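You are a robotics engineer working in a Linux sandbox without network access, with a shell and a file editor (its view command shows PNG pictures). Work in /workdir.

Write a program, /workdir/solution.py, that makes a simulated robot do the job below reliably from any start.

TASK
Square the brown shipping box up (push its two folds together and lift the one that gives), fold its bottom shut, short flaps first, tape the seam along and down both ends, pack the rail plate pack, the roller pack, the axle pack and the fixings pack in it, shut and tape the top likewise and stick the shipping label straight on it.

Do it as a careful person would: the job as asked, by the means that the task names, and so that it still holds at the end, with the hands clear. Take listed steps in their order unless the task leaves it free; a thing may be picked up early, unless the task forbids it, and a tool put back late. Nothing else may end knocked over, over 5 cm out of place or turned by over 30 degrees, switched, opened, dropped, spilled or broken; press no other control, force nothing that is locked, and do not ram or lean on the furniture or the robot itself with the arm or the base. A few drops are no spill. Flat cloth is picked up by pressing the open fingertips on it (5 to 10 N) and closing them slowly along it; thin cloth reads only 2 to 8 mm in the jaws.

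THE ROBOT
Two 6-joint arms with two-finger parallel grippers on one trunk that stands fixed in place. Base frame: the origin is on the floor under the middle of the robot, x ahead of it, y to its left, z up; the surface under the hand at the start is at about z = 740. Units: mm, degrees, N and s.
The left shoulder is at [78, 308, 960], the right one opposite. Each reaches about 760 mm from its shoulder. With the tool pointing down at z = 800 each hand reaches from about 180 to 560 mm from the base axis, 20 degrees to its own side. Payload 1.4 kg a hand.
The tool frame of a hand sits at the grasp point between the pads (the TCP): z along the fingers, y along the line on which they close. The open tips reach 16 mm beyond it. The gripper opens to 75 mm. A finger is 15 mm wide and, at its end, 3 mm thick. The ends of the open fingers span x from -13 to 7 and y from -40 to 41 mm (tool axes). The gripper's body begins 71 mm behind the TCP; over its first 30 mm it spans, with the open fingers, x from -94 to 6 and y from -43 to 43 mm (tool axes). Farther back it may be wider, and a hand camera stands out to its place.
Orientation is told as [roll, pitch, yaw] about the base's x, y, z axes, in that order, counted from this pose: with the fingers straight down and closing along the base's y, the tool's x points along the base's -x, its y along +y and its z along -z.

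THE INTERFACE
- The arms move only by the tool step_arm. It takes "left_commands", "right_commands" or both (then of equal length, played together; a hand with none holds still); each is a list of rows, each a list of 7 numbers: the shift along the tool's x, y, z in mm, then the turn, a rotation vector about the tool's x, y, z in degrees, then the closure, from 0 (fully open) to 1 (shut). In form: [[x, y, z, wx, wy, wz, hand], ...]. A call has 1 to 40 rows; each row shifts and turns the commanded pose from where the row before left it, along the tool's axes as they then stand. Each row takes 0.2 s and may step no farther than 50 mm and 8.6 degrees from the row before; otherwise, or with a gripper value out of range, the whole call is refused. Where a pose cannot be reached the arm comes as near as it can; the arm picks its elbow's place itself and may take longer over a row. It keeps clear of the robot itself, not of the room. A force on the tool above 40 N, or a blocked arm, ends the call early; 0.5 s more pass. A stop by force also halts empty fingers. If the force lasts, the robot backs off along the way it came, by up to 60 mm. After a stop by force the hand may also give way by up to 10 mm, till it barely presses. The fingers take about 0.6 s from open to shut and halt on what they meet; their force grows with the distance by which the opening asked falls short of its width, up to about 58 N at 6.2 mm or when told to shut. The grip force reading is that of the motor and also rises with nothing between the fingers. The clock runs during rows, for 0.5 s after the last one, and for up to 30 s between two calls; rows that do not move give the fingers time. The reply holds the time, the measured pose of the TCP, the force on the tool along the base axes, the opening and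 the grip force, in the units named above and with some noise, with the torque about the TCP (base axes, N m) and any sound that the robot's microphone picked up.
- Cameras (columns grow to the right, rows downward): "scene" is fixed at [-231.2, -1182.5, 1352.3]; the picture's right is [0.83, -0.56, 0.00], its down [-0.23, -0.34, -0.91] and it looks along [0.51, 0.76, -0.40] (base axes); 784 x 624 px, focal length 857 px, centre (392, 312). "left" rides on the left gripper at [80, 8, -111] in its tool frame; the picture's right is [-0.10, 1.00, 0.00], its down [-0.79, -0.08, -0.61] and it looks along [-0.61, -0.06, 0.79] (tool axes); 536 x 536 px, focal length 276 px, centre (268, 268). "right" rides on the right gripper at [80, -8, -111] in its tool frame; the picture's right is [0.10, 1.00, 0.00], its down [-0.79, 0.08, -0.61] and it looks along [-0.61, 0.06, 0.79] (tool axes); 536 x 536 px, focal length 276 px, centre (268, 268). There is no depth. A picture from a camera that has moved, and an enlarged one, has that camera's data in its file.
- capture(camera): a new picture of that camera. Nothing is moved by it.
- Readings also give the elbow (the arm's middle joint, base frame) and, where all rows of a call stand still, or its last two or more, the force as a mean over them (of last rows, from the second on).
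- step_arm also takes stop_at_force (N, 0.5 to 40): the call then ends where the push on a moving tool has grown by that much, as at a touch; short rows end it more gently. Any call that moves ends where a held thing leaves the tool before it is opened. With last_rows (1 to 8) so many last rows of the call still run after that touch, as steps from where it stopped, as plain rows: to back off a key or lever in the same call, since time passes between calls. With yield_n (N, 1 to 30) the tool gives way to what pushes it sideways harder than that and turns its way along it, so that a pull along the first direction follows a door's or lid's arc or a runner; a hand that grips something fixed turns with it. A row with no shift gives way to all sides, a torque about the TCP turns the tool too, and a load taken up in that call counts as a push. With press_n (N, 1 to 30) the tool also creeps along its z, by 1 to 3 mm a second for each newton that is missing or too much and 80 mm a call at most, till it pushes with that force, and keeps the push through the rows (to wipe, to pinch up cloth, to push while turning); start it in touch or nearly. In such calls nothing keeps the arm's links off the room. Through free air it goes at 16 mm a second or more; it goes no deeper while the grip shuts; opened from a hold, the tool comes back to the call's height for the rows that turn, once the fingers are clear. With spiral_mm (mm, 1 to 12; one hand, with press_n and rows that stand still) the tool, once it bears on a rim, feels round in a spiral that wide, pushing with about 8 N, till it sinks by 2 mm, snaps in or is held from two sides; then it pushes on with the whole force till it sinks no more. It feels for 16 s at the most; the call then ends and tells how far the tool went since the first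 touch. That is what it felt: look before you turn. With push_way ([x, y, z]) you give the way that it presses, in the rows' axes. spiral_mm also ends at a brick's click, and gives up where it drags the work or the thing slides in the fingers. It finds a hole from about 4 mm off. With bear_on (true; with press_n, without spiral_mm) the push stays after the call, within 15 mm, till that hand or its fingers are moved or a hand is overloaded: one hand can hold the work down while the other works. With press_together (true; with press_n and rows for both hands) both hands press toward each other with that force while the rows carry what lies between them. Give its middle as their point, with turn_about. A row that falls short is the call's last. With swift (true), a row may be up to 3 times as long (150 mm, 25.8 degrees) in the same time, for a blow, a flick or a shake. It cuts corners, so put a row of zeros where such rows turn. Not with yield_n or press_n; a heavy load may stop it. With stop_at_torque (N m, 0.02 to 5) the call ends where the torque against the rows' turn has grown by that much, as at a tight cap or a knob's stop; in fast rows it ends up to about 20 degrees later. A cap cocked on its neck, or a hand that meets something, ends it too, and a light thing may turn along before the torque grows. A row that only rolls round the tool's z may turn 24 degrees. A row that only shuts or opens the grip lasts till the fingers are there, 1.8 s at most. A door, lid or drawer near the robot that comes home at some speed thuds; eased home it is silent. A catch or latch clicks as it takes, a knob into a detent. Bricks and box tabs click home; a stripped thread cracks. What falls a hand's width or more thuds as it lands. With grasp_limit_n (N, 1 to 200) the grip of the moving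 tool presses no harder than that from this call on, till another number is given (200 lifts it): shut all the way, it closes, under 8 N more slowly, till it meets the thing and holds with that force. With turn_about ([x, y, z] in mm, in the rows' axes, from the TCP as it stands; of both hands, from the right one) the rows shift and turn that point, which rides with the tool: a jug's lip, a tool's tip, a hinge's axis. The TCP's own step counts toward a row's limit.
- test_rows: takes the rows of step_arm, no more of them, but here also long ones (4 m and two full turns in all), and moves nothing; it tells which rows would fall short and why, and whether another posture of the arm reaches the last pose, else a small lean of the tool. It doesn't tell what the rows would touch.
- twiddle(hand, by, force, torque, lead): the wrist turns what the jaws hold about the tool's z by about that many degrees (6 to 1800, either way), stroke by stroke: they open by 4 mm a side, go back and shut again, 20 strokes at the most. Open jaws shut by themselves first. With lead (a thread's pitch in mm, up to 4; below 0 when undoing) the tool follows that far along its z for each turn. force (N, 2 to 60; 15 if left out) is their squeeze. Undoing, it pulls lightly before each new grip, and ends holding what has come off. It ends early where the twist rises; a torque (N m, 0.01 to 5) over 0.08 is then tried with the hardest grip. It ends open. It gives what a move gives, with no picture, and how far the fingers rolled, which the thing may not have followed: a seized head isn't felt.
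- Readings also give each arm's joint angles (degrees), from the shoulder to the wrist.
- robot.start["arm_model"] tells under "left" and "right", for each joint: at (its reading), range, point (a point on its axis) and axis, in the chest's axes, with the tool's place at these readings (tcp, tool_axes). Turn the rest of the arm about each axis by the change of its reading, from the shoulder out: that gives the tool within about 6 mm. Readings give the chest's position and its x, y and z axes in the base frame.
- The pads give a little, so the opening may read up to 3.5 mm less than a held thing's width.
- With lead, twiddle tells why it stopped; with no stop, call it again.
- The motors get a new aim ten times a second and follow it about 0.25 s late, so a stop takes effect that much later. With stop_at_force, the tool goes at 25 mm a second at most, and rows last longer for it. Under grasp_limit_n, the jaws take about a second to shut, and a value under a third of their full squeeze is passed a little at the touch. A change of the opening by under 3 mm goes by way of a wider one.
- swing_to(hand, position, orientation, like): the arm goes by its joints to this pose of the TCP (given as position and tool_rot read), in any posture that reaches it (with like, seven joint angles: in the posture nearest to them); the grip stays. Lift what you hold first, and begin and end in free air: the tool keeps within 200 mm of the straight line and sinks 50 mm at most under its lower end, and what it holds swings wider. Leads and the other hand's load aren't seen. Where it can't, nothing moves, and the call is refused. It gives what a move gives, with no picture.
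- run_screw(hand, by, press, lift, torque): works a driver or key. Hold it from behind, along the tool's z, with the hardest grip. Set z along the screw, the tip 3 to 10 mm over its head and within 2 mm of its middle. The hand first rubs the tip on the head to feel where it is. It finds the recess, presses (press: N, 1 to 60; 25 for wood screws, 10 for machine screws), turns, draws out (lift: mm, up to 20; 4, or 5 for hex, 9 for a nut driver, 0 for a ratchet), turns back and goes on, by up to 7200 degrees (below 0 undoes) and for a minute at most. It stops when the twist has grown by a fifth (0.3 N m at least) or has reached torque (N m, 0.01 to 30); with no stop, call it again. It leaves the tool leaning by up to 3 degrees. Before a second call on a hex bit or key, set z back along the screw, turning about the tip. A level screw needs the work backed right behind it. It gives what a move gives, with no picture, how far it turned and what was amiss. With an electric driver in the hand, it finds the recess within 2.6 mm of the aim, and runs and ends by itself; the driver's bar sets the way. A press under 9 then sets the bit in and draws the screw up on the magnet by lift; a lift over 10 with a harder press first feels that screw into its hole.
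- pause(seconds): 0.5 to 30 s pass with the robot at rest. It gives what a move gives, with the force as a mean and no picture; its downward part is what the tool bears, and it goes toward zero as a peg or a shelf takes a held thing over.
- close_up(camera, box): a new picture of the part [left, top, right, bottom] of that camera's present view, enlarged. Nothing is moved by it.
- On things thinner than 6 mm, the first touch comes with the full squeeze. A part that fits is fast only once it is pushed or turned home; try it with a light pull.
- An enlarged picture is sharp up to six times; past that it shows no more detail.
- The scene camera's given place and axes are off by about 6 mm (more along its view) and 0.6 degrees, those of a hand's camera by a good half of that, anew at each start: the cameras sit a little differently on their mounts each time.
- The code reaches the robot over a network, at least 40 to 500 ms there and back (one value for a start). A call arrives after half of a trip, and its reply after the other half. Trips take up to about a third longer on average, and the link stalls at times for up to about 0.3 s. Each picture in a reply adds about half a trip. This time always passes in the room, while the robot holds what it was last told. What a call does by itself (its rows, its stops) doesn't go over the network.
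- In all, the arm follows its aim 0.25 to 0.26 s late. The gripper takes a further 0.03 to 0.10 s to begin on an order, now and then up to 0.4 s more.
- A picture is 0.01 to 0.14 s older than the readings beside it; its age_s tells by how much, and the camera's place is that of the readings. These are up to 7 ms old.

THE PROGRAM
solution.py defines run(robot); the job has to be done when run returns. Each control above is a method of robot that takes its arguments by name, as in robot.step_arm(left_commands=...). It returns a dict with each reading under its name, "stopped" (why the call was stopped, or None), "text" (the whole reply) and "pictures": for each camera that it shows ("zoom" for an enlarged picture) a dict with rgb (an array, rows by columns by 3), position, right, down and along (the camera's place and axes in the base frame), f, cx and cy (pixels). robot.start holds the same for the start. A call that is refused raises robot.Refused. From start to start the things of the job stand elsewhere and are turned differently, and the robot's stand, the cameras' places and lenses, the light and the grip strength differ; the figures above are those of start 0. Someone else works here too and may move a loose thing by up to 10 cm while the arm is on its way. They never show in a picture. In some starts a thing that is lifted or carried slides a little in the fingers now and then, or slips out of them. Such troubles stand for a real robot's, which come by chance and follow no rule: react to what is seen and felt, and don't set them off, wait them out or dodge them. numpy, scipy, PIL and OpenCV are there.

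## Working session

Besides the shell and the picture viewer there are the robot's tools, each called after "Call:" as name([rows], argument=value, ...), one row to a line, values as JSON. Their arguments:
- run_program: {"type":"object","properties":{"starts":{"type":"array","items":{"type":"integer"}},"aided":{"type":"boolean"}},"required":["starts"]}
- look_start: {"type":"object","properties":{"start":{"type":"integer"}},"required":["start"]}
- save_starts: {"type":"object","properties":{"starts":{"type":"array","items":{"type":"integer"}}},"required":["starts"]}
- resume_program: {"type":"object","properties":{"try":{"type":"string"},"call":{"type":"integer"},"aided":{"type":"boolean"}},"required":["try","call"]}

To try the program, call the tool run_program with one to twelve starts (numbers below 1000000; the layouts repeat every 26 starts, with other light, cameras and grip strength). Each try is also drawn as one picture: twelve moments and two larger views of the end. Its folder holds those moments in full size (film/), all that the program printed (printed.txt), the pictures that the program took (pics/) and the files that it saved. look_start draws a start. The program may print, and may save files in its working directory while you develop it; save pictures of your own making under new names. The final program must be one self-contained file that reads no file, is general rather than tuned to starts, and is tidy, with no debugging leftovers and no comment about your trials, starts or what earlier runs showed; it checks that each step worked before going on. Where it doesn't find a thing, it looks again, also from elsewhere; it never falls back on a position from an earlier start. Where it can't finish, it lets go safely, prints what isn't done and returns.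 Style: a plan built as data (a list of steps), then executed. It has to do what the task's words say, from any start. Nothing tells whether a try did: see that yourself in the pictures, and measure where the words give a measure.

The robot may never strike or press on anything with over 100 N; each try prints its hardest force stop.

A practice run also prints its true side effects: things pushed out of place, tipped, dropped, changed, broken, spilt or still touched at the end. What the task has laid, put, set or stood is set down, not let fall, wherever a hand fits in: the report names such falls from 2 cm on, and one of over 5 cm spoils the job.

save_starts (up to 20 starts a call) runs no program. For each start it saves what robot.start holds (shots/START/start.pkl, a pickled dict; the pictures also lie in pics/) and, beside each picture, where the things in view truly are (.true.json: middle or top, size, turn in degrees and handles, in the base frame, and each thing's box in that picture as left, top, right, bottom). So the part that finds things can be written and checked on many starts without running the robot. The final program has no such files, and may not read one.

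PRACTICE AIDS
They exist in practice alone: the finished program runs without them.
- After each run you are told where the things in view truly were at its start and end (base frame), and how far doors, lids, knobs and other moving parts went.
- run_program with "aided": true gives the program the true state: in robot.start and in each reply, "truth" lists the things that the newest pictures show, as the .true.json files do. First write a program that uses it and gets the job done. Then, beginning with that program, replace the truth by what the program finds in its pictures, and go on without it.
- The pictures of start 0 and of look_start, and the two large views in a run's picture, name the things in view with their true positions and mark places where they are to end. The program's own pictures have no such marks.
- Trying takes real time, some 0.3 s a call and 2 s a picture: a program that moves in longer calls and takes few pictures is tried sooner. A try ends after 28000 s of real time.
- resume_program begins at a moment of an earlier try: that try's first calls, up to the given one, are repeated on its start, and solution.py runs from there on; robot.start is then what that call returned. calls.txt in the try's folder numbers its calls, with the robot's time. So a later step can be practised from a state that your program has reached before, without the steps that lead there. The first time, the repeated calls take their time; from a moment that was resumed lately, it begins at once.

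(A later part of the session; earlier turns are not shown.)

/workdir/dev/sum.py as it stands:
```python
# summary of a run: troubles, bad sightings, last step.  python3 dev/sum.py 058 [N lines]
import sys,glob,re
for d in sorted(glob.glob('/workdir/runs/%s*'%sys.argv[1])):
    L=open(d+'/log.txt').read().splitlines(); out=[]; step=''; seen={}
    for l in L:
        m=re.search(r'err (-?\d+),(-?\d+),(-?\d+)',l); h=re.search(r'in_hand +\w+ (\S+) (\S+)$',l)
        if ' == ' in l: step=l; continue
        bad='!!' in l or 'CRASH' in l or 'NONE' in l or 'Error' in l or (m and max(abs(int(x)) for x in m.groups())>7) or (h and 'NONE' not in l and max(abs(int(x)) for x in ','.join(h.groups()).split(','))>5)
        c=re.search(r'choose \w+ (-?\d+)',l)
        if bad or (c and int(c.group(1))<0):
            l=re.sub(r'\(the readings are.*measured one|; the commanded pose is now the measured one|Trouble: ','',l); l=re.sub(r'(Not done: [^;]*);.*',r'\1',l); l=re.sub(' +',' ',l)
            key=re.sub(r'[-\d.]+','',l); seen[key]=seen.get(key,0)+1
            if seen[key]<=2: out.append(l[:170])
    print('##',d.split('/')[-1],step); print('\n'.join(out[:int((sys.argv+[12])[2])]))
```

Call:
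run_program(starts=[130,131,133,135,136,138,139,140,143,144,149,150])

```text
start 130: the program ran to its end; ended at 1272 s after 619 calls; force stops 0; side effects: none; picture: runs/078_start130/film.png
truly, at the start (base frame, mm): brown shipping box middle [432.0, -244.0, 742.0], turned -62.0 degrees; rail plate pack middle [416.0, 10.0, 754.0], turned 92.0 degrees; brown shipping box inside top [393.0, -265.0, 828.0], turned -62.0 degrees; roller pack middle [324.0, 101.0, 755.0], turned 178.0 degrees; axle pack middle [361.0, 211.0, 751.0], turned -130.0 degrees; fixings pack middle [565.0, 173.0, 757.0], turned 147.0 degrees; shipping label middle [651.0, 13.0, 815.0], turned -81.0 degrees; brown shipping box left bottom flap middle [336.0, -256.0, 749.0], turned to 0.0 degrees (shut 90.0, open 0.0); brown shipping box left wall middle [416.0, -213.0, 749.0], turned to 2.0 degrees (shut 90.0, open 0.0); brown shipping box front bottom flap middle [350.0, -288.0, 742.0], turned to 0.0 degrees (shut 90.0, open 0.0); brown shipping box left top flap middle [495.0, -170.0, 749.0], turned to 0.0 degrees (shut 90.0, open 0.0); brown shipping box front top flap middle [515.0, -199.0, 742.0], turned to 0.0 degrees (shut 90.0, open 0.0); brown shipping box back bottom flap middle [430.0, -438.0, 752.0], turned to 0.0 degrees (shut 90.0, open 0.0); brown shipping box back wall middle [513.0, -394.0, 752.0], turned to 178.0 degrees (shut 90.0, open 0.0); brown shipping box back top flap middle [595.0, -349.0, 752.0], turned to 0.0 degrees (shut 90.0, open 0.0); brown shipping box right bottom flap middle [450.0, -467.0, 745.0], turned to -0.0 degrees (shut 90.0, open 0.0)
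truly, at the end (base frame, mm): brown shipping box middle [456.0, -107.0, 792.0], turned -56.0 degrees; shipping label middle [338.0, -180.0, 845.0], turned -146.0 degrees; brown shipping box right top flap middle [428.0, -224.0, 839.0], turned to 89.9 degrees (shut 90.0, open 0.0); brown shipping box back top flap middle [350.0, -185.0, 843.0], turned to 90.1 degrees (shut 90.0, open 0.0); brown shipping box right wall middle [453.0, -259.0, 792.0], turned to 88.2 degrees (shut 90.0, open 0.0); brown shipping box back wall middle [315.0, -209.0, 792.0], turned to 91.8 degrees (shut 90.0, open 0.0); brown shipping box front top flap middle [420.0, -132.0, 843.0], turned to 90.2 degrees (shut 90.0, open 0.0); red tape gun middle [472.0, -629.0, 769.0], turned -11.0 degrees; brown shipping box left top flap middle [342.0, -92.0, 837.0], turned to 93.4 degrees (shut 90.0, open 0.0); brown shipping box left wall middle [317.0, -57.0, 792.0], turned to 88.2 degrees (shut 90.0, open 0.0)
truly, parts that move: brown shipping box left bottom flap turns from 90 (shut) to 0 (open) degrees: 0 at the start, 0 to 153.4 on the way, 89.7 at the end; brown shipping box left wall turns from 90 (shut) to 0 (open) degrees: 2 at the start, 2 to 134.2 on the way, 88.2 at the end; brown shipping box front bottom flap turns from 90 (shut) to 0 (open) degrees: 0 at the start, 0 to 90.3 on the way, 90 at the end; brown shipping box left top flap turns from 90 (shut) to 0 (open) degrees: 0 at the start, 0 to 153.5 on the way, 93.4 at the end; brown shipping box front top flap turns from 90 (shut) to 0 (open) degrees: 0 at the start, -0.4 to 90.3 on the way, 90.2 at the end; brown shipping box back bottom flap turns from 90 (shut) to 0 (open) degrees: 0 at the start, 0 to 90.4 on the way, 90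 at the end; brown shipping box back wall turns from 90 (shut) to 0 (open) degrees: 178 at the start, 45.8 to 178 on the way, 91.8 at the end; brown shipping box back top flap turns from 90 (shut) to 0 (open) degrees: 0 at the start, -0.2 to 90.3 on the way, 90.1 at the end

start 131: the program ran to its end; ended at 1063 s after 499 calls; force stops 0; side effects: none; picture: runs/078_start131/film.png
truly, at the start (base frame, mm): rail plate pack middle [363.0, 20.0, 754.0], turned -1.0 degrees; brown shipping box inside top [382.0, -167.0, 828.0], turned -66.0 degrees; roller pack middle [373.0, 118.0, 755.0], turned -116.0 degrees; axle pack middle [506.0, 112.0, 751.0], turned -135.0 degrees; fixings pack middle [469.0, 275.0, 757.0], turned 101.0 degrees; shipping label middle [623.0, 0.0, 815.0], turned -60.0 degrees; brown shipping box left bottom flap middle [326.0, -153.0, 749.0], turned to 0.0 degrees (shut 90.0, open 0.0); brown shipping box front bottom flap middle [337.0, -187.0, 742.0], turned to 0.0 degrees (shut 90.0, open 0.0); brown shipping box left wall middle [409.0, -117.0, 749.0], turned to 2.0 degrees (shut 90.0, open 0.0); brown shipping box back bottom flap middle [405.0, -342.0, 752.0], turned to 0.0 degrees (shut 90.0, open 0.0); brown shipping box back wall middle [491.0, -305.0, 752.0], turned to 178.0 degrees (shut 90.0, open 0.0); brown shipping box right bottom flap middle [423.0, -373.0, 745.0], turned to -0.0 degrees (shut 90.0, open 0.0); brown shipping box left top flap middle [491.0, -81.0, 749.0], turned to 0.0 degrees (shut 90.0, open 0.0); brown shipping box front top flap middle [509.0, -111.0, 742.0], turned to 0.0 degrees (shut 90.0, open 0.0); brown shipping box right wall middle [505.0, -337.0, 745.0], turned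 to 2.0 degrees (shut 90.0, open 0.0); brown shipping box back top flap middle [577.0, -267.0, 752.0], turned to 0.0 degrees (shut 90.0, open 0.0)
truly, at the end (base frame, mm): brown shipping box middle [336.0, -215.0, 876.0], turned -50.0 degrees; rail plate pack middle [385.0, 376.0, 754.0], turned 14.0 degrees; brown shipping box inside top [402.0, -159.0, 921.0], turned -50.0 degrees; roller pack middle [371.0, 292.0, 755.0], turned 179.0 degrees; axle pack middle [510.0, 390.0, 751.0], turned -168.0 degrees; fixings pack middle [469.0, 275.0, 757.0], turned 101.0 degrees; shipping label middle [623.0, 0.0, 815.0], turned -60.0 degrees; brown shipping box front bottom flap middle [362.0, -193.0, 953.0], turned to 53.3 degrees (shut 90.0, open 0.0); brown shipping box right bottom flap middle [456.0, -221.0, 921.0], turned to 92.7 degrees (shut 90.0, open 0.0); brown shipping box right wall middle [483.0, -255.0, 876.0], turned to 87.7 degrees (shut 90.0, open 0.0); brown shipping box front top flap middle [336.0, -215.0, 783.0], turned to 0.7 degrees (shut 90.0, open 0.0); brown shipping box left bottom flap middle [352.0, -103.0, 921.0], turned to 92.7 degrees (shut 90.0, open 0.0); brown shipping box back bottom flap middle [448.0, -129.0, 955.0], turned to 49.2 degrees (shut 90.0, open 0.0); brown shipping box right top flap middle [482.0, -254.0, 787.0], turned to 1.3 degrees (shut 90.0, open 0.0); brown shipping box left wall middle [326.0, -68.0, 876.0], turned to 87.7 degrees (shut 90.0, open 0.0); brown shipping box back wall middle [473.0, -108.0, 876.0], turned to 92.3 degrees (shut 90.0, open 0.0)
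truly, parts that move: brown shipping box left bottom flap turns from 90 (shut) to 0 (open) degrees: 0 at the start, 0 to 152.7 on the way, 92.7 at the end; brown shipping box front bottom flap turns from 90 (shut) to 0 (open) degrees: 0 at the start, 0 to 90.3 on the way, 53.3 at the end; brown shipping box left wall turns from 90 (shut) to 0 (open) degrees: 2 at the start, 2 to 132.5 on the way, 87.7 at the end; brown shipping box back bottom flap turns from 90 (shut) to 0 (open) degrees: 0 at the start, 0 to 90.3 on the way, 49.2 at the end; brown shipping box back wall turns from 90 (shut) to 0 (open) degrees: 178 at the start, 47.5 to 178 on the way, 92.3 at the end; brown shipping box right bottom flap turns from 90 (shut) to 0 (open) degrees: -0 at the start, -0 to 153 on the way, 92.7 at the end; brown shipping box left top flap turns from 90 (shut) to 0 (open) degrees: 0 at the start, 0 to 0 on the way, -0 at the end; brown shipping box front top flap turns from 90 (shut) to 0 (open) degrees: 0 at the start, -2.4 to 0.8 on the way, 0.7 at the end

start 133: the program ran to its end; ended at 1272 s after 639 calls; force stops 0; side effects: none; picture: runs/078_start133/film.png
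truly, at the start (base frame, mm): brown shipping box middle [355.0, -178.0, 742.0], turned -64.0 degrees; rail plate pack middle [306.0, 54.0, 754.0], turned 5.0 degrees; brown shipping box inside top [315.0, -198.0, 828.0], turned -64.0 degrees; roller pack middle [380.0, 291.0, 755.0], turned 10.0 degrees; axle pack middle [373.0, 153.0, 751.0], turned 159.0 degrees; fixings pack middle [564.0, 251.0, 757.0], turned -46.0 degrees; shipping label middle [518.0, 55.0, 815.0], turned -70.0 degrees; brown shipping box left wall middle [340.0, -146.0, 749.0], turned to 2.0 degrees (shut 90.0, open 0.0); brown shipping box left bottom flap middle [259.0, -186.0, 749.0], turned to 0.0 degrees (shut 90.0, open 0.0); brown shipping box front bottom flap middle [271.0, -220.0, 742.0], turned to 0.0 degrees (shut 90.0, open 0.0); brown shipping box left top flap middle [420.0, -106.0, 749.0], turned to 0.0 degrees (shut 90.0, open 0.0); brown shipping box front top flap middle [439.0, -136.0, 742.0], turned to 0.0 degrees (shut 90.0, open 0.0); brown shipping box back wall middle [431.0, -330.0, 752.0], turned to 178.0 degrees (shut 90.0, open 0.0); brown shipping box back bottom flap middle [347.0, -372.0, 752.0], turned to 0.0 degrees (shut 90.0, open 0.0); brown shipping box back top flap middle [515.0, -288.0, 752.0], turned to 0.0 degrees (shut 90.0, open 0.0); brown shipping box right wall middle [447.0, -362.0, 745.0], turned to 2.0 degrees (shut 90.0, open 0.0)
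truly, at the end (base frame, mm): brown shipping box middle [459.0, -154.0, 792.0], turned -62.0 degrees; shipping label middle [337.0, -217.0, 845.0], turned -153.0 degrees; brown shipping box right top flap middle [419.0, -266.0, 839.0], turned to 90.0 degrees (shut 90.0, open 0.0); brown shipping box back top flap middle [346.0, -219.0, 843.0], turned to 90.0 degrees (shut 90.0, open 0.0); brown shipping box right wall middle [440.0, -304.0, 792.0], turned to 88.3 degrees (shut 90.0, open 0.0); brown shipping box back wall middle [308.0, -239.0, 792.0], turned to 91.7 degrees (shut 90.0, open 0.0); brown shipping box front top flap middle [421.0, -174.0, 843.0], turned to 90.2 degrees (shut 90.0, open 0.0); brown shipping box left top flap middle [348.0, -126.0, 837.0], turned to 92.7 degrees (shut 90.0, open 0.0); red tape gun middle [485.0, -574.0, 769.0], turned 6.0 degrees; label feeder middle [543.0, 63.0, 777.0], turned -70.0 degrees
truly, parts that move: brown shipping box left wall turns from 90 (shut) to 0 (open) degrees: 2 at the start, 2 to 134.8 on the way, 88.3 at the end; brown shipping box left bottom flap turns from 90 (shut) to 0 (open) degrees: 0 at the start, 0 to 153.2 on the way, 89.7 at the end; brown shipping box front bottom flap turns from 90 (shut) to 0 (open) degrees: 0 at the start, 0 to 90.4 on the way, 90 at the end; brown shipping box left top flap turns from 90 (shut) to 0 (open) degrees: 0 at the start, 0 to 152.7 on the way, 92.7 at the end; brown shipping box front top flap turns from 90 (shut) to 0 (open) degrees: 0 at the start, -14.5 to 90.4 on the way, 90.2 at the end; brown shipping box back wall turns from 90 (shut) to 0 (open) degrees: 178 at the start, 45.2 to 178 on the way, 91.7 at the end; brown shipping box back bottom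 flap turns from 90 (shut) to 0 (open) degrees: 0 at the start, 0 to 90.3 on the way, 90 at the end; brown shipping box back top flap turns from 90 (shut) to 0 (open) degrees: 0 at the start, -13.8 to 90.3 on the way, 90 at the end

start 135: the program ran to its end; ended at 1297 s after 589 calls; force stops 0; side effects: none; picture: runs/078_start135/film.png
truly, at the start (base frame, mm): rail plate pack middle [358.0, -52.0, 754.0], turned 3.0 degrees; brown shipping box inside top [381.0, -218.0, 828.0], turned -90.0 degrees; roller pack middle [463.0, 91.0, 755.0], turned 62.0 degrees; axle pack middle [310.0, 47.0, 751.0], turned 154.0 degrees; fixings pack middle [288.0, 204.0, 757.0], turned 114.0 degrees; shipping label middle [554.0, 93.0, 815.0], turned -93.0 degrees; brown shipping box left bottom flap middle [336.0, -183.0, 749.0], turned to 0.0 degrees (shut 90.0, open 0.0); brown shipping box front bottom flap middle [332.0, -218.0, 742.0], turned to 0.0 degrees (shut 90.0, open 0.0); brown shipping box left wall middle [426.0, -183.0, 749.0], turned to 2.0 degrees (shut 90.0, open 0.0); brown shipping box back bottom flap middle [331.0, -388.0, 752.0], turned to 0.0 degrees (shut 90.0, open 0.0); brown shipping box left top flap middle [516.0, -184.0, 749.0], turned to 0.0 degrees (shut 90.0, open 0.0); brown shipping box front top flap middle [519.0, -219.0, 742.0], turned to 0.0 degrees (shut 90.0, open 0.0); brown shipping box back wall middle [424.0, -388.0, 752.0], turned to 178.0 degrees (shut 90.0, open 0.0); brown shipping box right bottom flap middle [334.0, -423.0, 745.0], turned to -0.0 degrees (shut 90.0, open 0.0); brown shipping box right wall middle [424.0, -424.0, 745.0], turned to 2.0 degrees (shut 90.0, open 0.0); brown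 shipping box back top flap middle [518.0, -389.0, 752.0], turned to 0.0 degrees (shut 90.0, open 0.0)
truly, at the end (base frame, mm): brown shipping box middle [451.0, -106.0, 792.0], turned -55.0 degrees; shipping label middle [338.0, -179.0, 845.0], turned -146.0 degrees; brown shipping box right top flap middle [425.0, -222.0, 839.0], turned to 90.0 degrees (shut 90.0, open 0.0); brown shipping box back top flap middle [347.0, -184.0, 843.0], turned to 90.0 degrees (shut 90.0, open 0.0); brown shipping box right wall middle [450.0, -257.0, 792.0], turned to 88.2 degrees (shut 90.0, open 0.0); brown shipping box back wall middle [311.0, -208.0, 792.0], turned to 91.8 degrees (shut 90.0, open 0.0); brown shipping box front top flap middle [416.0, -130.0, 843.0], turned to 90.3 degrees (shut 90.0, open 0.0); brown shipping box right bottom flap middle [425.0, -222.0, 745.0], turned to 89.7 degrees (shut 90.0, open 0.0); label feeder middle [580.0, 91.0, 777.0], turned -93.0 degrees; brown shipping box left top flap middle [337.0, -91.0, 836.0], turned to 94.3 degrees (shut 90.0, open 0.0); red tape gun middle [491.0, -646.0, 769.0], turned 2.0 degrees; brown shipping box left wall middle [312.0, -57.0, 792.0], turned to 88.2 degrees (shut 90.0, open 0.0)
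truly, parts that move: brown shipping box left bottom flap turns from 90 (shut) to 0 (open) degrees: 0 at the start, 0 to 153.1 on the way, 89.7 at the end; brown shipping box front bottom flap turns from 90 (shut) to 0 (open) degrees: 0 at the start, 0 to 90.4 on the way, 90 at the end; brown shipping box left wall turns from 90 (shut) to 0 (open) degrees: 2 at the start, 2 to 133 on the way, 88.2 at the end; brown shipping box back bottom flap turns from 90 (shut) to 0 (open) degrees: 0 at the start, 0 to 90.4 on the way, 90 at the end; brown shipping box left top flap turns from 90 (shut) to 0 (open) degrees: 0 at the start, 0 to 155 on the way, 94.3 at the end; brown shipping box front top flap turns from 90 (shut) to 0 (open) degrees: 0 at the start, -1.2 to 90.4 on the way, 90.3 at the end; brown shipping box back wall turns from 90 (shut) to 0 (open) degrees: 178 at the start, 47 to 178 on the way, 91.8 at the end; brown shipping box right bottom flap turns from 90 (shut) to 0 (open) degrees: -0 at the start, -0 to 152.5 on the way, 89.7 at the end

start 136: the program ran to its end; ended at 1222 s after 595 calls; force stops 0; side effects: none; picture: runs/078_start136/film.png
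truly, at the start (base frame, mm): rail plate pack middle [488.0, -43.0, 754.0], turned -8.0 degrees; brown shipping box inside top [450.0, -215.0, 828.0], turned -90.0 degrees; roller pack middle [476.0, 213.0, 755.0], turned 67.0 degrees; axle pack middle [557.0, 86.0, 751.0], turned 163.0 degrees; fixings pack middle [449.0, 74.0, 757.0], turned -143.0 degrees; shipping label middle [670.0, 20.0, 815.0], turned -90.0 degrees; brown shipping box left bottom flap middle [405.0, -180.0, 749.0], turned to 0.0 degrees (shut 90.0, open 0.0); brown shipping box front bottom flap middle [401.0, -215.0, 742.0], turned to 0.0 degrees (shut 90.0, open 0.0); brown shipping box left wall middle [495.0, -180.0, 749.0], turned to 2.0 degrees (shut 90.0, open 0.0); brown shipping box back bottom flap middle [401.0, -385.0, 752.0], turned to 0.0 degrees (shut 90.0, open 0.0); brown shipping box right bottom flap middle [405.0, -420.0, 745.0], turned to -0.0 degrees (shut 90.0, open 0.0); brown shipping box left top flap middle [585.0, -180.0, 749.0], turned to 0.0 degrees (shut 90.0, open 0.0); brown shipping box back wall middle [495.0, -385.0, 752.0], turned to 178.0 degrees (shut 90.0, open 0.0); brown shipping box front top flap middle [589.0, -215.0, 742.0], turned to 0.0 degrees (shut 90.0, open 0.0); brown shipping box right wall middle [495.0, -420.0, 745.0], turned to 2.0 degrees (shut 90.0, open 0.0)
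truly, at the end (base frame, mm): brown shipping box middle [472.0, -105.0, 792.0], turned -57.0 degrees; shipping label middle [354.0, -171.0, 845.0], turned -148.0 degrees; brown shipping box right top flap middle [442.0, -221.0, 839.0], turned to 89.9 degrees (shut 90.0, open 0.0); brown shipping box back top flap middle [365.0, -180.0, 843.0], turned to 90.1 degrees (shut 90.0, open 0.0); brown shipping box right wall middle [467.0, -257.0, 792.0], turned to 88.2 degrees (shut 90.0, open 0.0); brown shipping box back wall middle [329.0, -204.0, 792.0], turned to 91.8 degrees (shut 90.0, open 0.0); brown shipping box front top flap middle [436.0, -129.0, 843.0], turned to 90.2 degrees (shut 90.0, open 0.0); brown shipping box left top flap middle [359.0, -88.0, 836.0], turned to 93.8 degrees (shut 90.0, open 0.0); brown shipping box left wall middle [334.0, -52.0, 792.0], turned to 88.2 degrees (shut 90.0, open 0.0); red tape gun middle [521.0, -637.0, 769.0], turned 11.0 degrees
truly, parts that move: brown shipping box left bottom flap turns from 90 (shut) to 0 (open) degrees: 0 at the start, 0 to 154.7 on the way, 89.7 at the end; brown shipping box front bottom flap turns from 90 (shut) to 0 (open) degrees: 0 at the start, 0 to 90.4 on the way, 90 at the end; brown shipping box left wall turns from 90 (shut) to 0 (open) degrees: 2 at the start, 2 to 134.1 on the way, 88.2 at the end; brown shipping box back bottom flap turns from 90 (shut) to 0 (open) degrees: 0 at the start, 0 to 90.3 on the way, 90 at the end; brown shipping box right bottom flap turns from 90 (shut) to 0 (open) degrees: -0 at the start, -0 to 152.1 on the way, 89.7 at the end; brown shipping box left top flap turns from 90 (shut) to 0 (open) degrees: 0 at the start, 0 to 154.2 on the way, 93.8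 at the end; brown shipping box back wall turns from 90 (shut) to 0 (open) degrees: 178 at the start, 45.9 to 178 on the way, 91.8 at the end; brown shipping box front top flap turns from 90 (shut) to 0 (open) degrees: 0 at the start, -2.7 to 90.3 on the way, 90.2 at the end

start 138: the program ran to its end; ended at 1225 s after 656 calls; force stops 0; side effects: none; picture: runs/078_start138/film.png
truly, at the start (base frame, mm): brown shipping box middle [404.0, -243.0, 742.0], turned -83.0 degrees; rail plate pack middle [313.0, 127.0, 754.0], turned 159.0 degrees; brown shipping box inside top [360.0, -248.0, 828.0], turned -83.0 degrees; roller pack middle [460.0, 74.0, 755.0], turned -85.0 degrees; axle pack middle [342.0, -18.0, 751.0], turned 143.0 degrees; fixings pack middle [447.0, 243.0, 757.0], turned 100.0 degrees; shipping label middle [559.0, 5.0, 815.0], turned -98.0 degrees; brown shipping box left bottom flap middle [311.0, -218.0, 749.0], turned to 0.0 degrees (shut 90.0, open 0.0); brown shipping box front bottom flap middle [311.0, -254.0, 742.0], turned to 0.0 degrees (shut 90.0, open 0.0); brown shipping box left wall middle [400.0, -208.0, 749.0], turned to 2.0 degrees (shut 90.0, open 0.0); brown shipping box back bottom flap middle [330.0, -422.0, 752.0], turned to 0.0 degrees (shut 90.0, open 0.0); brown shipping box left top flap middle [490.0, -198.0, 749.0], turned to 0.0 degrees (shut 90.0, open 0.0); brown shipping box front top flap middle [498.0, -232.0, 742.0], turned to 0.0 degrees (shut 90.0, open 0.0); brown shipping box back wall middle [424.0, -412.0, 752.0], turned to 178.0 degrees (shut 90.0, open 0.0); label feeder middle [585.0, 1.0, 777.0], turned -98.0 degrees; brown shipping box right bottom flap middle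 [338.0, -457.0, 745.0], turned to -0.0 degrees (shut 90.0, open 0.0)
truly, at the end (base frame, mm): brown shipping box middle [445.0, -155.0, 792.0], turned -61.0 degrees; shipping label middle [325.0, -216.0, 845.0], turned -152.0 degrees; brown shipping box right top flap middle [407.0, -269.0, 839.0], turned to 89.9 degrees (shut 90.0, open 0.0); brown shipping box back top flap middle [333.0, -222.0, 843.0], turned to 90.1 degrees (shut 90.0, open 0.0); brown shipping box right wall middle [428.0, -306.0, 792.0], turned to 88.3 degrees (shut 90.0, open 0.0); brown shipping box back wall middle [295.0, -243.0, 792.0], turned to 91.7 degrees (shut 90.0, open 0.0); brown shipping box front top flap middle [407.0, -176.0, 843.0], turned to 90.2 degrees (shut 90.0, open 0.0); brown shipping box left top flap middle [333.0, -129.0, 836.0], turned to 93.9 degrees (shut 90.0, open 0.0); red tape gun middle [467.0, -672.0, 769.0], turned -14.0 degrees
truly, parts that move: brown shipping box left bottom flap turns from 90 (shut) to 0 (open) degrees: 0 at the start, 0 to 154 on the way, 89.7 at the end; brown shipping box front bottom flap turns from 90 (shut) to 0 (open) degrees: 0 at the start, -1.1 to 90.4 on the way, 90 at the end; brown shipping box left wall turns from 90 (shut) to 0 (open) degrees: 2 at the start, 2 to 132.8 on the way, 88.3 at the end; brown shipping box back bottom flap turns from 90 (shut) to 0 (open) degrees: 0 at the start, -1.3 to 90.4 on the way, 90 at the end; brown shipping box left top flap turns from 90 (shut) to 0 (open) degrees: 0 at the start, 0 to 154.3 on the way, 93.9 at the end; brown shipping box front top flap turns from 90 (shut) to 0 (open) degrees: 0 at the start, -0.2 to 90.4 on the way, 90.2 at the end; brown shipping box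 back wall turns from 90 (shut) to 0 (open) degrees: 178 at the start, 47.2 to 178 on the way, 91.7 at the end; brown shipping box right bottom flap turns from 90 (shut) to 0 (open) degrees: -0 at the start, -0 to 153.9 on the way, 89.7 at the end

start 139: the program ran to its end; ended at 1265 s after 637 calls; force stops 0; side effects: none; picture: runs/078_start139/film.png
truly, at the start (base frame, mm): rail plate pack middle [460.0, -20.0, 754.0], turned -4.0 degrees; brown shipping box inside top [393.0, -196.0, 828.0], turned -100.0 degrees; roller pack middle [585.0, 134.0, 755.0], turned -162.0 degrees; axle pack middle [452.0, 89.0, 751.0], turned 93.0 degrees; fixings pack middle [461.0, 212.0, 757.0], turned 152.0 degrees; shipping label middle [619.0, -20.0, 815.0], turned -58.0 degrees; brown shipping box front bottom flap middle [344.0, -188.0, 742.0], turned to 0.0 degrees (shut 90.0, open 0.0); brown shipping box left bottom flap middle [354.0, -154.0, 749.0], turned to 0.0 degrees (shut 90.0, open 0.0); brown shipping box left wall middle [443.0, -169.0, 749.0], turned to 2.0 degrees (shut 90.0, open 0.0); brown shipping box back bottom flap middle [316.0, -355.0, 752.0], turned to 0.0 degrees (shut 90.0, open 0.0); brown shipping box back wall middle [408.0, -371.0, 752.0], turned to 178.0 degrees (shut 90.0, open 0.0); brown shipping box right bottom flap middle [314.0, -391.0, 745.0], turned to -0.0 degrees (shut 90.0, open 0.0); brown shipping box left top flap middle [531.0, -184.0, 749.0], turned to 0.0 degrees (shut 90.0, open 0.0); brown shipping box front top flap middle [529.0, -219.0, 742.0], turned to 0.0 degrees (shut 90.0, open 0.0); brown shipping box right wall middle [402.0, -406.0, 745.0], turned to 2.0 degrees (shut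 90.0, open 0.0); brown shipping box back top flap middle [501.0, -387.0, 752.0], turned to 0.0 degrees (shut 90.0, open 0.0)
truly, at the end (base frame, mm): brown shipping box middle [414.0, -236.0, 792.0], turned -63.0 degrees; shipping label middle [294.0, -291.0, 846.0], turned -153.0 degrees; brown shipping box right top flap middle [373.0, -348.0, 839.0], turned to 89.9 degrees (shut 90.0, open 0.0); brown shipping box back top flap middle [301.0, -300.0, 843.0], turned to 90.1 degrees (shut 90.0, open 0.0); brown shipping box front top flap middle [376.0, -256.0, 843.0], turned to 90.2 degrees (shut 90.0, open 0.0); brown shipping box right wall middle [394.0, -386.0, 792.0], turned to 88.3 degrees (shut 90.0, open 0.0); brown shipping box back wall middle [262.0, -320.0, 792.0], turned to 91.7 degrees (shut 90.0, open 0.0); brown shipping box left top flap middle [303.0, -207.0, 836.0], turned to 93.9 degrees (shut 90.0, open 0.0); brown shipping box left wall middle [282.0, -170.0, 792.0], turned to 88.3 degrees (shut 90.0, open 0.0); red tape gun middle [512.0, -580.0, 769.0], turned -8.0 degrees
truly, parts that move: brown shipping box front bottom flap turns from 90 (shut) to 0 (open) degrees: 0 at the start, -0.2 to 90.4 on the way, 90 at the end; brown shipping box left bottom flap turns from 90 (shut) to 0 (open) degrees: 0 at the start, 0 to 154.7 on the way, 89.7 at the end; brown shipping box left wall turns from 90 (shut) to 0 (open) degrees: 2 at the start, 2 to 135 on the way, 88.3 at the end; brown shipping box back bottom flap turns from 90 (shut) to 0 (open) degrees: 0 at the start, -0.3 to 90.4 on the way, 90 at the end; brown shipping box back wall turns from 90 (shut) to 0 (open) degrees: 178 at the start, 45 to 178 on the way, 91.7 at the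 end; brown shipping box right bottom flap turns from 90 (shut) to 0 (open) degrees: -0 at the start, -0 to 153.9 on the way, 89.7 at the end; brown shipping box left top flap turns from 90 (shut) to 0 (open) degrees: 0 at the start, -0.5 to 154.4 on the way, 93.9 at the end; brown shipping box front top flap turns from 90 (shut) to 0 (open) degrees: 0 at the start, -5.9 to 90.4 on the way, 90.2 at the end

start 140: the program ran to its end; ended at 1111 s after 552 calls; force stops 0; side effects: none; picture: runs/078_start140/film.png
truly, at the start (base frame, mm): brown shipping box middle [447.0, -71.0, 742.0], turned -100.0 degrees; rail plate pack middle [502.0, 234.0, 754.0], turned -9.0 degrees; brown shipping box inside top [403.0, -64.0, 828.0], turned -100.0 degrees; roller pack middle [292.0, 145.0, 755.0], turned 153.0 degrees; axle pack middle [253.0, 15.0, 751.0], turned -91.0 degrees; fixings pack middle [340.0, 296.0, 757.0], turned -12.0 degrees; shipping label middle [570.0, 120.0, 815.0], turned -90.0 degrees; brown shipping box front bottom flap middle [355.0, -55.0, 742.0], turned to 0.0 degrees (shut 90.0, open 0.0); brown shipping box left bottom flap middle [365.0, -21.0, 749.0], turned to 0.0 degrees (shut 90.0, open 0.0); brown shipping box back bottom flap middle [326.0, -223.0, 752.0], turned to 0.0 degrees (shut 90.0, open 0.0); brown shipping box left wall middle [453.0, -36.0, 749.0], turned to 2.0 degrees (shut 90.0, open 0.0); label feeder middle [596.0, 120.0, 777.0], turned -90.0 degrees; brown shipping box right bottom flap middle [324.0, -258.0, 745.0], turned to -0.0 degrees (shut 90.0, open 0.0); brown shipping box back wall middle [419.0, -239.0, 752.0], turned to 178.0 degrees (shut 90.0, open 0.0); brown shipping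 box left top flap middle [542.0, -51.0, 749.0], turned to 0.0 degrees (shut 90.0, open 0.0); brown shipping box right wall middle [413.0, -273.0, 745.0], turned to 2.0 degrees (shut 90.0, open 0.0)
truly, at the end (base frame, mm): brown shipping box middle [446.0, -99.0, 792.0], turned -55.0 degrees; shipping label middle [331.0, -173.0, 845.0], turned -146.0 degrees; brown shipping box right top flap middle [420.0, -216.0, 839.0], turned to 89.9 degrees (shut 90.0, open 0.0); brown shipping box back top flap middle [342.0, -177.0, 843.0], turned to 90.2 degrees (shut 90.0, open 0.0); red tape gun middle [426.0, -539.0, 769.0], turned 11.0 degrees; brown shipping box right wall middle [445.0, -250.0, 792.0], turned to 88.3 degrees (shut 90.0, open 0.0); brown shipping box back wall middle [306.0, -202.0, 792.0], turned to 91.7 degrees (shut 90.0, open 0.0); brown shipping box front top flap middle [410.0, -123.0, 843.0], turned to 90.2 degrees (shut 90.0, open 0.0); brown shipping box left top flap middle [332.0, -85.0, 836.0], turned to 93.7 degrees (shut 90.0, open 0.0); label feeder middle [596.0, 120.0, 777.0], turned -90.0 degrees; brown shipping box back bottom flap middle [342.0, -177.0, 742.0], turned to 90.0 degrees (shut 90.0, open 0.0); brown shipping box left wall middle [306.0, -50.0, 792.0], turned to 88.3 degrees (shut 90.0, open 0.0)
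truly, parts that move: brown shipping box front bottom flap turns from 90 (shut) to 0 (open) degrees: 0 at the start, -1.5 to 90.4 on the way, 90 at the end; brown shipping box left bottom flap turns from 90 (shut) to 0 (open) degrees: 0 at the start, 0 to 153.3 on the way, 89.7 at the end; brown shipping box back bottom flap turns from 90 (shut) to 0 (open) degrees: 0 at the start, -1.5 to 90.3 on the way, 90 at the end; brown shipping box left wall turns from 90 (shut) to 0 (open) degrees: 2 at the start, 2 to 134 on the way, 88.3 at the end; brown shipping box right bottom flap turns from 90 (shut) to 0 (open) degrees: -0 at the start, -0 to 150.4 on the way, 89.7 at the end; brown shipping box back wall turns from 90 (shut) to 0 (open) degrees: 178 at the start, 46 to 178 on the way, 91.7 at the end; brown shipping box left top flap turns from 90 (shut) to 0 (open) degrees: 0 at the start, 0 to 154.1 on the way, 93.7 at the end; brown shipping box right wall turns from 90 (shut) to 0 (open) degrees: 2 at the start, 2 to 134 on the way, 88.3 at the end

start 143: the program ran to its end; ended at 1080 s after 546 calls; force stops 0; side effects: none; picture: runs/078_start143/film.png
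truly, at the start (base frame, mm): brown shipping box middle [482.0, -98.0, 742.0], turned -105.0 degrees; rail plate pack middle [492.0, 109.0, 754.0], turned -1.0 degrees; brown shipping box inside top [439.0, -86.0, 828.0], turned -105.0 degrees; roller pack middle [410.0, 210.0, 755.0], turned -82.0 degrees; axle pack middle [549.0, 333.0, 751.0], turned 0.0 degrees; fixings pack middle [445.0, 373.0, 757.0], turned 117.0 degrees; shipping label middle [688.0, 111.0, 815.0], turned -94.0 degrees; brown shipping box front bottom flap middle [391.0, -73.0, 742.0], turned to 0.0 degrees (shut 90.0, open 0.0); brown shipping box back bottom flap middle [347.0, -237.0, 752.0], turned to 0.0 degrees (shut 90.0, open 0.0); brown shipping box left bottom flap middle [404.0, -40.0, 749.0], turned to 0.0 degrees (shut 90.0, open 0.0); brown shipping box right bottom flap middle [341.0, -272.0, 745.0], turned to -0.0 degrees (shut 90.0, open 0.0); brown shipping box back wall middle [437.0, -262.0, 752.0], turned to 178.0 degrees (shut 90.0, open 0.0); brown shipping box left wall middle [491.0, -64.0, 749.0], turned to 2.0 degrees (shut 90.0, open 0.0); brown shipping box right wall middle [428.0, -296.0, 745.0], turned to 2.0 degrees (shut 90.0, open 0.0); brown shipping box front top flap middle [572.0, -122.0, 742.0], turned to 0.0 degrees (shut 90.0, open 0.0); brown shipping box left top flap middle [578.0, -88.0, 749.0], turned to 0.0 degrees (shut 90.0, open 0.0)
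truly, at the end (base frame, mm): brown shipping box middle [467.0, -109.0, 792.0], turned -58.0 degrees; shipping label middle [352.0, -178.0, 846.0], turned -148.0 degrees; brown shipping box right top flap middle [436.0, -225.0, 839.0], turned to 89.9 degrees (shut 90.0, open 0.0); brown shipping box back top flap middle [360.0, -183.0, 843.0], turned to 90.1 degrees (shut 90.0, open 0.0); brown shipping box right wall middle [460.0, -260.0, 792.0], turned to 88.2 degrees (shut 90.0, open 0.0); brown shipping box back wall middle [323.0, -206.0, 792.0], turned to 91.8 degrees (shut 90.0, open 0.0); brown shipping box front top flap middle [431.0, -132.0, 843.0], turned to 90.2 degrees (shut 90.0, open 0.0); brown shipping box left top flap middle [354.0, -90.0, 837.0], turned to 93.0 degrees (shut 90.0, open 0.0); brown shipping box back bottom flap middle [360.0, -183.0, 742.0], turned to 90.0 degrees (shut 90.0, open 0.0); brown shipping box left wall middle [330.0, -55.0, 792.0], turned to 88.2 degrees (shut 90.0, open 0.0)
truly, parts that move: brown shipping box front bottom flap turns from 90 (shut) to 0 (open) degrees: 0 at the start, 0 to 90.4 on the way, 90 at the end; brown shipping box back bottom flap turns from 90 (shut) to 0 (open) degrees: 0 at the start, 0 to 90.3 on the way, 90 at the end; brown shipping box left bottom flap turns from 90 (shut) to 0 (open) degrees: 0 at the start, 0 to 153.9 on the way, 89.7 at the end; brown shipping box right bottom flap turns from 90 (shut) to 0 (open) degrees: -0 at the start, -0 to 151.8 on the way, 89.7 at the end; brown shipping box back wall turns from 90 (shut) to 0 (open) degrees: 178 at the start, 45.6 to 178 on the way, 91.8 at the end; brown shipping box left wall turns from 90 (shut) to 0 (open) degrees: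 2 at the start, 2 to 134.4 on the way, 88.2 at the end; brown shipping box right wall turns from 90 (shut) to 0 (open) degrees: 2 at the start, 2 to 134.4 on the way, 88.2 at the end; brown shipping box front top flap turns from 90 (shut) to 0 (open) degrees: 0 at the start, -1.1 to 90.3 on the way, 90.2 at the end

start 144: the program ran to its end; ended at 1088 s after 577 calls; force stops 0; side effects: none; picture: runs/078_start144/film.png
truly, at the start (base frame, mm): rail plate pack middle [437.0, -3.0, 754.0], turned -173.0 degrees; brown shipping box inside top [450.0, -165.0, 828.0], turned -90.0 degrees; roller pack middle [385.0, 73.0, 755.0], turned -167.0 degrees; axle pack middle [592.0, 191.0, 751.0], turned -78.0 degrees; fixings pack middle [385.0, 225.0, 757.0], turned 149.0 degrees; shipping label middle [670.0, 70.0, 815.0], turned -90.0 degrees; brown shipping box front bottom flap middle [401.0, -165.0, 742.0], turned to 0.0 degrees (shut 90.0, open 0.0); brown shipping box left bottom flap middle [405.0, -130.0, 749.0], turned to 0.0 degrees (shut 90.0, open 0.0); brown shipping box left wall middle [495.0, -130.0, 749.0], turned to 2.0 degrees (shut 90.0, open 0.0); brown shipping box back bottom flap middle [401.0, -335.0, 752.0], turned to 0.0 degrees (shut 90.0, open 0.0); brown shipping box back wall middle [495.0, -335.0, 752.0], turned to 178.0 degrees (shut 90.0, open 0.0); brown shipping box right bottom flap middle [405.0, -370.0, 745.0], turned to -0.0 degrees (shut 90.0, open 0.0); brown shipping box left top flap middle [585.0, -130.0, 749.0], turned to 0.0 degrees (shut 90.0, open 0.0); brown shipping box front top flap middle [589.0, -165.0, 742.0], turned to 0.0 degrees (shut 90.0, open 0.0); brown shipping box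 right wall middle [495.0, -370.0, 745.0], turned to 2.0 degrees (shut 90.0, open 0.0); brown shipping box back top flap middle [589.0, -335.0, 752.0], turned to 0.0 degrees (shut 90.0, open 0.0)
truly, at the end (base frame, mm): brown shipping box middle [470.0, -110.0, 792.0], turned -55.0 degrees; shipping label middle [357.0, -183.0, 845.0], turned -145.0 degrees; brown shipping box right top flap middle [445.0, -227.0, 839.0], turned to 90.0 degrees (shut 90.0, open 0.0); brown shipping box back top flap middle [366.0, -189.0, 843.0], turned to 90.2 degrees (shut 90.0, open 0.0); brown shipping box back wall middle [331.0, -214.0, 792.0], turned to 91.7 degrees (shut 90.0, open 0.0); brown shipping box right wall middle [470.0, -261.0, 792.0], turned to 88.3 degrees (shut 90.0, open 0.0); brown shipping box front top flap middle [434.0, -135.0, 843.0], turned to 90.2 degrees (shut 90.0, open 0.0); brown shipping box left top flap middle [356.0, -97.0, 837.0], turned to 92.5 degrees (shut 90.0, open 0.0); red tape gun middle [523.0, -587.0, 769.0], turned 11.0 degrees; brown shipping box left wall middle [330.0, -62.0, 792.0], turned to 88.3 degrees (shut 90.0, open 0.0)
truly, parts that move: brown shipping box front bottom flap turns from 90 (shut) to 0 (open) degrees: 0 at the start, -0.8 to 90.4 on the way, 90 at the end; brown shipping box left bottom flap turns from 90 (shut) to 0 (open) degrees: 0 at the start, 0 to 153.4 on the way, 89.7 at the end; brown shipping box left wall turns from 90 (shut) to 0 (open) degrees: 2 at the start, 2 to 133.9 on the way, 88.3 at the end; brown shipping box back bottom flap turns from 90 (shut) to 0 (open) degrees: 0 at the start, -0.5 to 90.4 on the way, 90 at the end; brown shipping box back wall turns from 90 (shut) to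 0 (open) degrees: 178 at the start, 46.1 to 178 on the way, 91.7 at the end; brown shipping box right bottom flap turns from 90 (shut) to 0 (open) degrees: -0 at the start, -0 to 152.2 on the way, 89.7 at the end; brown shipping box left top flap turns from 90 (shut) to 0 (open) degrees: 0 at the start, 0 to 152.2 on the way, 92.5 at the end; brown shipping box front top flap turns from 90 (shut) to 0 (open) degrees: 0 at the start, -4.3 to 90.3 on the way, 90.2 at the end

start 149: the program ran to its end; ended at 1277 s after 594 calls; force stops 0; side effects: none; picture: runs/078_start149/film.png
truly, at the start (base frame, mm): brown shipping box middle [495.0, -165.0, 742.0], turned -90.0 degrees; rail plate pack middle [466.0, 56.0, 754.0], turned -139.0 degrees; brown shipping box inside top [450.0, -165.0, 828.0], turned -90.0 degrees; roller pack middle [584.0, 218.0, 755.0], turned 150.0 degrees; axle pack middle [428.0, 258.0, 751.0], turned 18.0 degrees; fixings pack middle [353.0, 27.0, 757.0], turned -92.0 degrees; shipping label middle [670.0, 70.0, 815.0], turned -90.0 degrees; brown shipping box left bottom flap middle [405.0, -130.0, 749.0], turned to 0.0 degrees (shut 90.0, open 0.0); brown shipping box front bottom flap middle [401.0, -165.0, 742.0], turned to 0.0 degrees (shut 90.0, open 0.0); brown shipping box back bottom flap middle [401.0, -335.0, 752.0], turned to 0.0 degrees (shut 90.0, open 0.0); brown shipping box left wall middle [495.0, -130.0, 749.0], turned to 2.0 degrees (shut 90.0, open 0.0); brown shipping box right bottom flap middle [405.0, -370.0, 745.0], turned to -0.0 degrees (shut 90.0, open 0.0); brown shipping box back wall middle [495.0, -335.0, 752.0], turned to 178.0 degrees (shut 90.0, open 0.0); brown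 shipping box right wall middle [495.0, -370.0, 745.0], turned to 2.0 degrees (shut 90.0, open 0.0); brown shipping box left top flap middle [585.0, -130.0, 749.0], turned to 0.0 degrees (shut 90.0, open 0.0); brown shipping box front top flap middle [589.0, -165.0, 742.0], turned to 0.0 degrees (shut 90.0, open 0.0)
truly, at the end (base frame, mm): brown shipping box middle [471.0, -104.0, 792.0], turned -54.0 degrees; shipping label middle [361.0, -177.0, 845.0], turned -145.0 degrees; brown shipping box right top flap middle [448.0, -221.0, 839.0], turned to 89.9 degrees (shut 90.0, open 0.0); brown shipping box back top flap middle [369.0, -185.0, 843.0], turned to 90.2 degrees (shut 90.0, open 0.0); brown shipping box back wall middle [334.0, -210.0, 792.0], turned to 91.8 degrees (shut 90.0, open 0.0); brown shipping box right wall middle [474.0, -255.0, 792.0], turned to 88.2 degrees (shut 90.0, open 0.0); brown shipping box front top flap middle [436.0, -129.0, 843.0], turned to 90.2 degrees (shut 90.0, open 0.0); brown shipping box left top flap middle [357.0, -93.0, 837.0], turned to 93.2 degrees (shut 90.0, open 0.0); red tape gun middle [526.0, -587.0, 769.0], turned 11.0 degrees; brown shipping box left wall middle [330.0, -59.0, 792.0], turned to 88.2 degrees (shut 90.0, open 0.0)
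truly, parts that move: brown shipping box left bottom flap turns from 90 (shut) to 0 (open) degrees: 0 at the start, 0 to 152.8 on the way, 89.7 at the end; brown shipping box front bottom flap turns from 90 (shut) to 0 (open) degrees: 0 at the start, -1.5 to 90.4 on the way, 90 at the end; brown shipping box back bottom flap turns from 90 (shut) to 0 (open) degrees: 0 at the start, -1.5 to 90.4 on the way, 90 at the end; brown shipping box left wall turns from 90 (shut) to 0 (open) degrees: 2 at the start, 2 to 134.1 on the way, 88.2 at the end; brown shipping box right bottom flap turns from 90 (shut) to 0 (open) degrees: -0 at the start, -0 to 154.1 on the way, 89.7 at the end; brown shipping box back wall turns from 90 (shut) to 0 (open) degrees: 178 at the start, 45.9 to 178 on the way, 91.8 at the end; brown shipping box right wall turns from 90 (shut) to 0 (open) degrees: 2 at the start, 2 to 134.1 on the way, 88.2 at the end; brown shipping box left top flap turns from 90 (shut) to 0 (open) degrees: 0 at the start, 0 to 153.2 on the way, 93.2 at the end

start 150: the program ran to its end; ended at 1187 s after 597 calls; force stops 0; side effects: none; picture: runs/078_start150/film.png
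truly, at the start (base frame, mm): brown shipping box middle [513.0, -197.0, 742.0], turned -91.0 degrees; rail plate pack middle [435.0, -27.0, 754.0], turned -176.0 degrees; brown shipping box inside top [468.0, -197.0, 828.0], turned -91.0 degrees; roller pack middle [408.0, 117.0, 755.0], turned -87.0 degrees; axle pack middle [668.0, 134.0, 751.0], turned -26.0 degrees; fixings pack middle [505.0, 78.0, 757.0], turned 142.0 degrees; shipping label middle [692.0, -60.0, 815.0], turned -91.0 degrees; brown shipping box left bottom flap middle [423.0, -161.0, 749.0], turned to 0.0 degrees (shut 90.0, open 0.0); brown shipping box front bottom flap middle [419.0, -196.0, 742.0], turned to 0.0 degrees (shut 90.0, open 0.0); brown shipping box left wall middle [513.0, -162.0, 749.0], turned to 2.0 degrees (shut 90.0, open 0.0); brown shipping box back bottom flap middle [417.0, -366.0, 752.0], turned to 0.0 degrees (shut 90.0, open 0.0); brown shipping box right bottom flap middle [421.0, -401.0, 745.0], turned to -0.0 degrees (shut 90.0, open 0.0); brown shipping box back wall middle [511.0, -367.0, 752.0], turned to 178.0 degrees (shut 90.0, open 0.0); brown shipping box left top flap middle [603.0, -163.0, 749.0], turned to 0.0 degrees (shut 90.0, open 0.0); brown shipping box front top flap middle [607.0, -198.0, 742.0], turned to 0.0 degrees (shut 90.0, open 0.0); brown shipping box right wall middle [511.0, -402.0, 745.0], turned to 2.0 degrees (shut 90.0, open 0.0)
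truly, at the end (base frame, mm): brown shipping box middle [463.0, -98.0, 792.0], turned -52.0 degrees; shipping label middle [350.0, -174.0, 845.0], turned -143.0 degrees; brown shipping box right top flap middle [443.0, -216.0, 839.0], turned to 89.9 degrees (shut 90.0, open 0.0); brown shipping box back top flap middle [363.0, -182.0, 843.0], turned to 90.2 degrees (shut 90.0, open 0.0); brown shipping box back wall middle [328.0, -208.0, 792.0], turned to 91.7 degrees (shut 90.0, open 0.0); brown shipping box right wall middle [470.0, -250.0, 792.0], turned to 88.3 degrees (shut 90.0, open 0.0); brown shipping box front top flap middle [429.0, -125.0, 843.0], turned to 90.2 degrees (shut 90.0, open 0.0); brown shipping box left top flap middle [349.0, -90.0, 837.0], turned to 93.4 degrees (shut 90.0, open 0.0); brown shipping box back bottom flap middle [362.0, -182.0, 742.0], turned to 90.0 degrees (shut 90.0, open 0.0); brown shipping box left wall middle [321.0, -57.0, 792.0], turned to 88.3 degrees (shut 90.0, open 0.0)
truly, parts that move: brown shipping box left bottom flap turns from 90 (shut) to 0 (open) degrees: 0 at the start, 0 to 152.5 on the way, 89.7 at the end; brown shipping box front bottom flap turns from 90 (shut) to 0 (open) degrees: 0 at the start, 0 to 90.4 on the way, 90 at the end; brown shipping box left wall turns from 90 (shut) to 0 (open) degrees: 2 at the start, 2 to 134.8 on the way, 88.3 at the end; brown shipping box back bottom flap turns from 90 (shut) to 0 (open) degrees: 0 at the start, 0 to 90.3 on the way, 90 at the end; brown shipping box right bottom flap turns from 90 (shut) to 0 (open) degrees: -0 at the start, -0 to 151.5 on the way, 89.7 at the end; brown shipping box back wall turns from 90 (shut) to 0 (open) degrees: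 178 at the start, 45.2 to 178 on the way, 91.7 at the end; brown shipping box left top flap turns from 90 (shut) to 0 (open) degrees: 0 at the start, 0 to 153.6 on the way, 93.4 at the end; brown shipping box front top flap turns from 90 (shut) to 0 (open) degrees: 0 at the start, -1.5 to 90.3 on the way, 90.2 at the end
```

```bash
cd /workdir; python3 dev/sum.py 078 14 | cut -c1-200
```

```text
## 078_start130 1265 == hands_clear (1518)
443 !! the near flap does not fold @fold_long_flap>push_long_flap
502 !! the near flap does not fold @fold_long_flap>push_long_flap
1272 !! The box is packed, taped and labelled. 
## 078_start131 996 == see_gun (1267)
472 !! sound travel heard: thud
472 in_hand NONE q0.00/8.0 ['gun']
472 !! the tape gun has slipped @tape_seam>roll_tape_on>check_gun_in_hand
474 !! stopped in row 1 (right hand): the held thing left the tool @ease_off>move
484 gun 3 NONE q0.25/8.6 []
484 gun 3 NONE q0.24/8.7 []
552 !! the tape gun is not to be seen @see_gun>seek
581 !! the tape gun is not to be seen @tape_seam>take_gun>grip_handle>expect_gun>see_gun>seek
663 !! the tape gun is not to be seen @see_gun>seek
675 !! the tape gun is not to be seen @tape_seam>take_gun>grip_handle>expect_gun>see_gun>seek
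1062 !! Not done: tape the bottom
## 078_start133 1266 == hands_clear (1578)
114 !! stopped in row 15 (left hand): the held thing left the tool @clear_work_place>set_pack_aside>travel>move
402 !! the near flap does not fold @fold_long_flap>push_long_flap
424 !! the near flap does not fold @fold_long_flap>push_long_flap
814 !! stopped in row 11 (left hand): the held thing left the tool @put_in_box>set_pack_aside>travel>move
893 !! a short flap is held back @fold_short_flaps
1272 !! The box is packed, taped and labelled. 
## 078_start135 1289 == hands_clear (1503)
462 !! the near flap does not fold @fold_long_flap>push_long_flap
1296 !! The box is packed, taped and labelled. 
## 078_start136 1216 == hands_clear (1437)
1222 !! The box is packed, taped and labelled. 
## 078_start138 1219 == hands_clear (1503)
414 !! the near flap does not fold @fold_long_flap>push_long_flap
455 !! the near flap does not fold @fold_long_flap>push_long_flap
768 pack 3 NONE q0.17/14.3 ['axle']
768 !! the axle pack is no longer where it was @put_in_box>take_pack
790 !! the axle pack is no longer where it was @put_in_box>take_pack
1225 !! The box is packed, taped and labelled. 
## 078_start139 1258 == hands_clear (1544)
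199 !! the fold has not risen as it should @square_box>raise_to
459 !! the near flap does not fold @fold_long_flap>push_long_flap
963 !! text right hand out of reach, approached as far as the arm can: row 5 (row 5: joint 6 at its end (1 is at the shoulder); short by 6.0 mm and 1.0 degrees)
963 !! a pose was out of reach @fold_long_flap>move
1087 in_hand gun -6,0,-2 0,0,0
1265 !! The box is packed, taped and labelled. 
## 078_start140 1105 == hands_clear (1351)
1111 !! The box is packed, taped and labelled. 
## 078_start143 1074 == hands_clear (1320)
556 !! the rail plate pack is no longer where it was @put_in_box>take_pack
933 in_hand gun -9,0,-2 0,1,0
1080 !! The box is packed, taped and labelled. 
## 078_start144 1082 == hands_clear (1405)
1088 !! The box is packed, taped and labelled. 
## 078_start149 1270 == hands_clear (1476)
492 in_hand gun -6,0,-2 0,3,0
1112 in_hand gun -6,0,-2 0,-2,0
1277 !! The box is packed, taped and labelled. 
## 078_start150 1181 == hands_clear (1469)
170 in_hand axle 2,0,7 0,-18,0
170 !! the axle pack has turned in the fingers @clear_work_place>set_pack_aside>check_pack_in_hand
1187 !! The box is packed, taped and labelled. 
```

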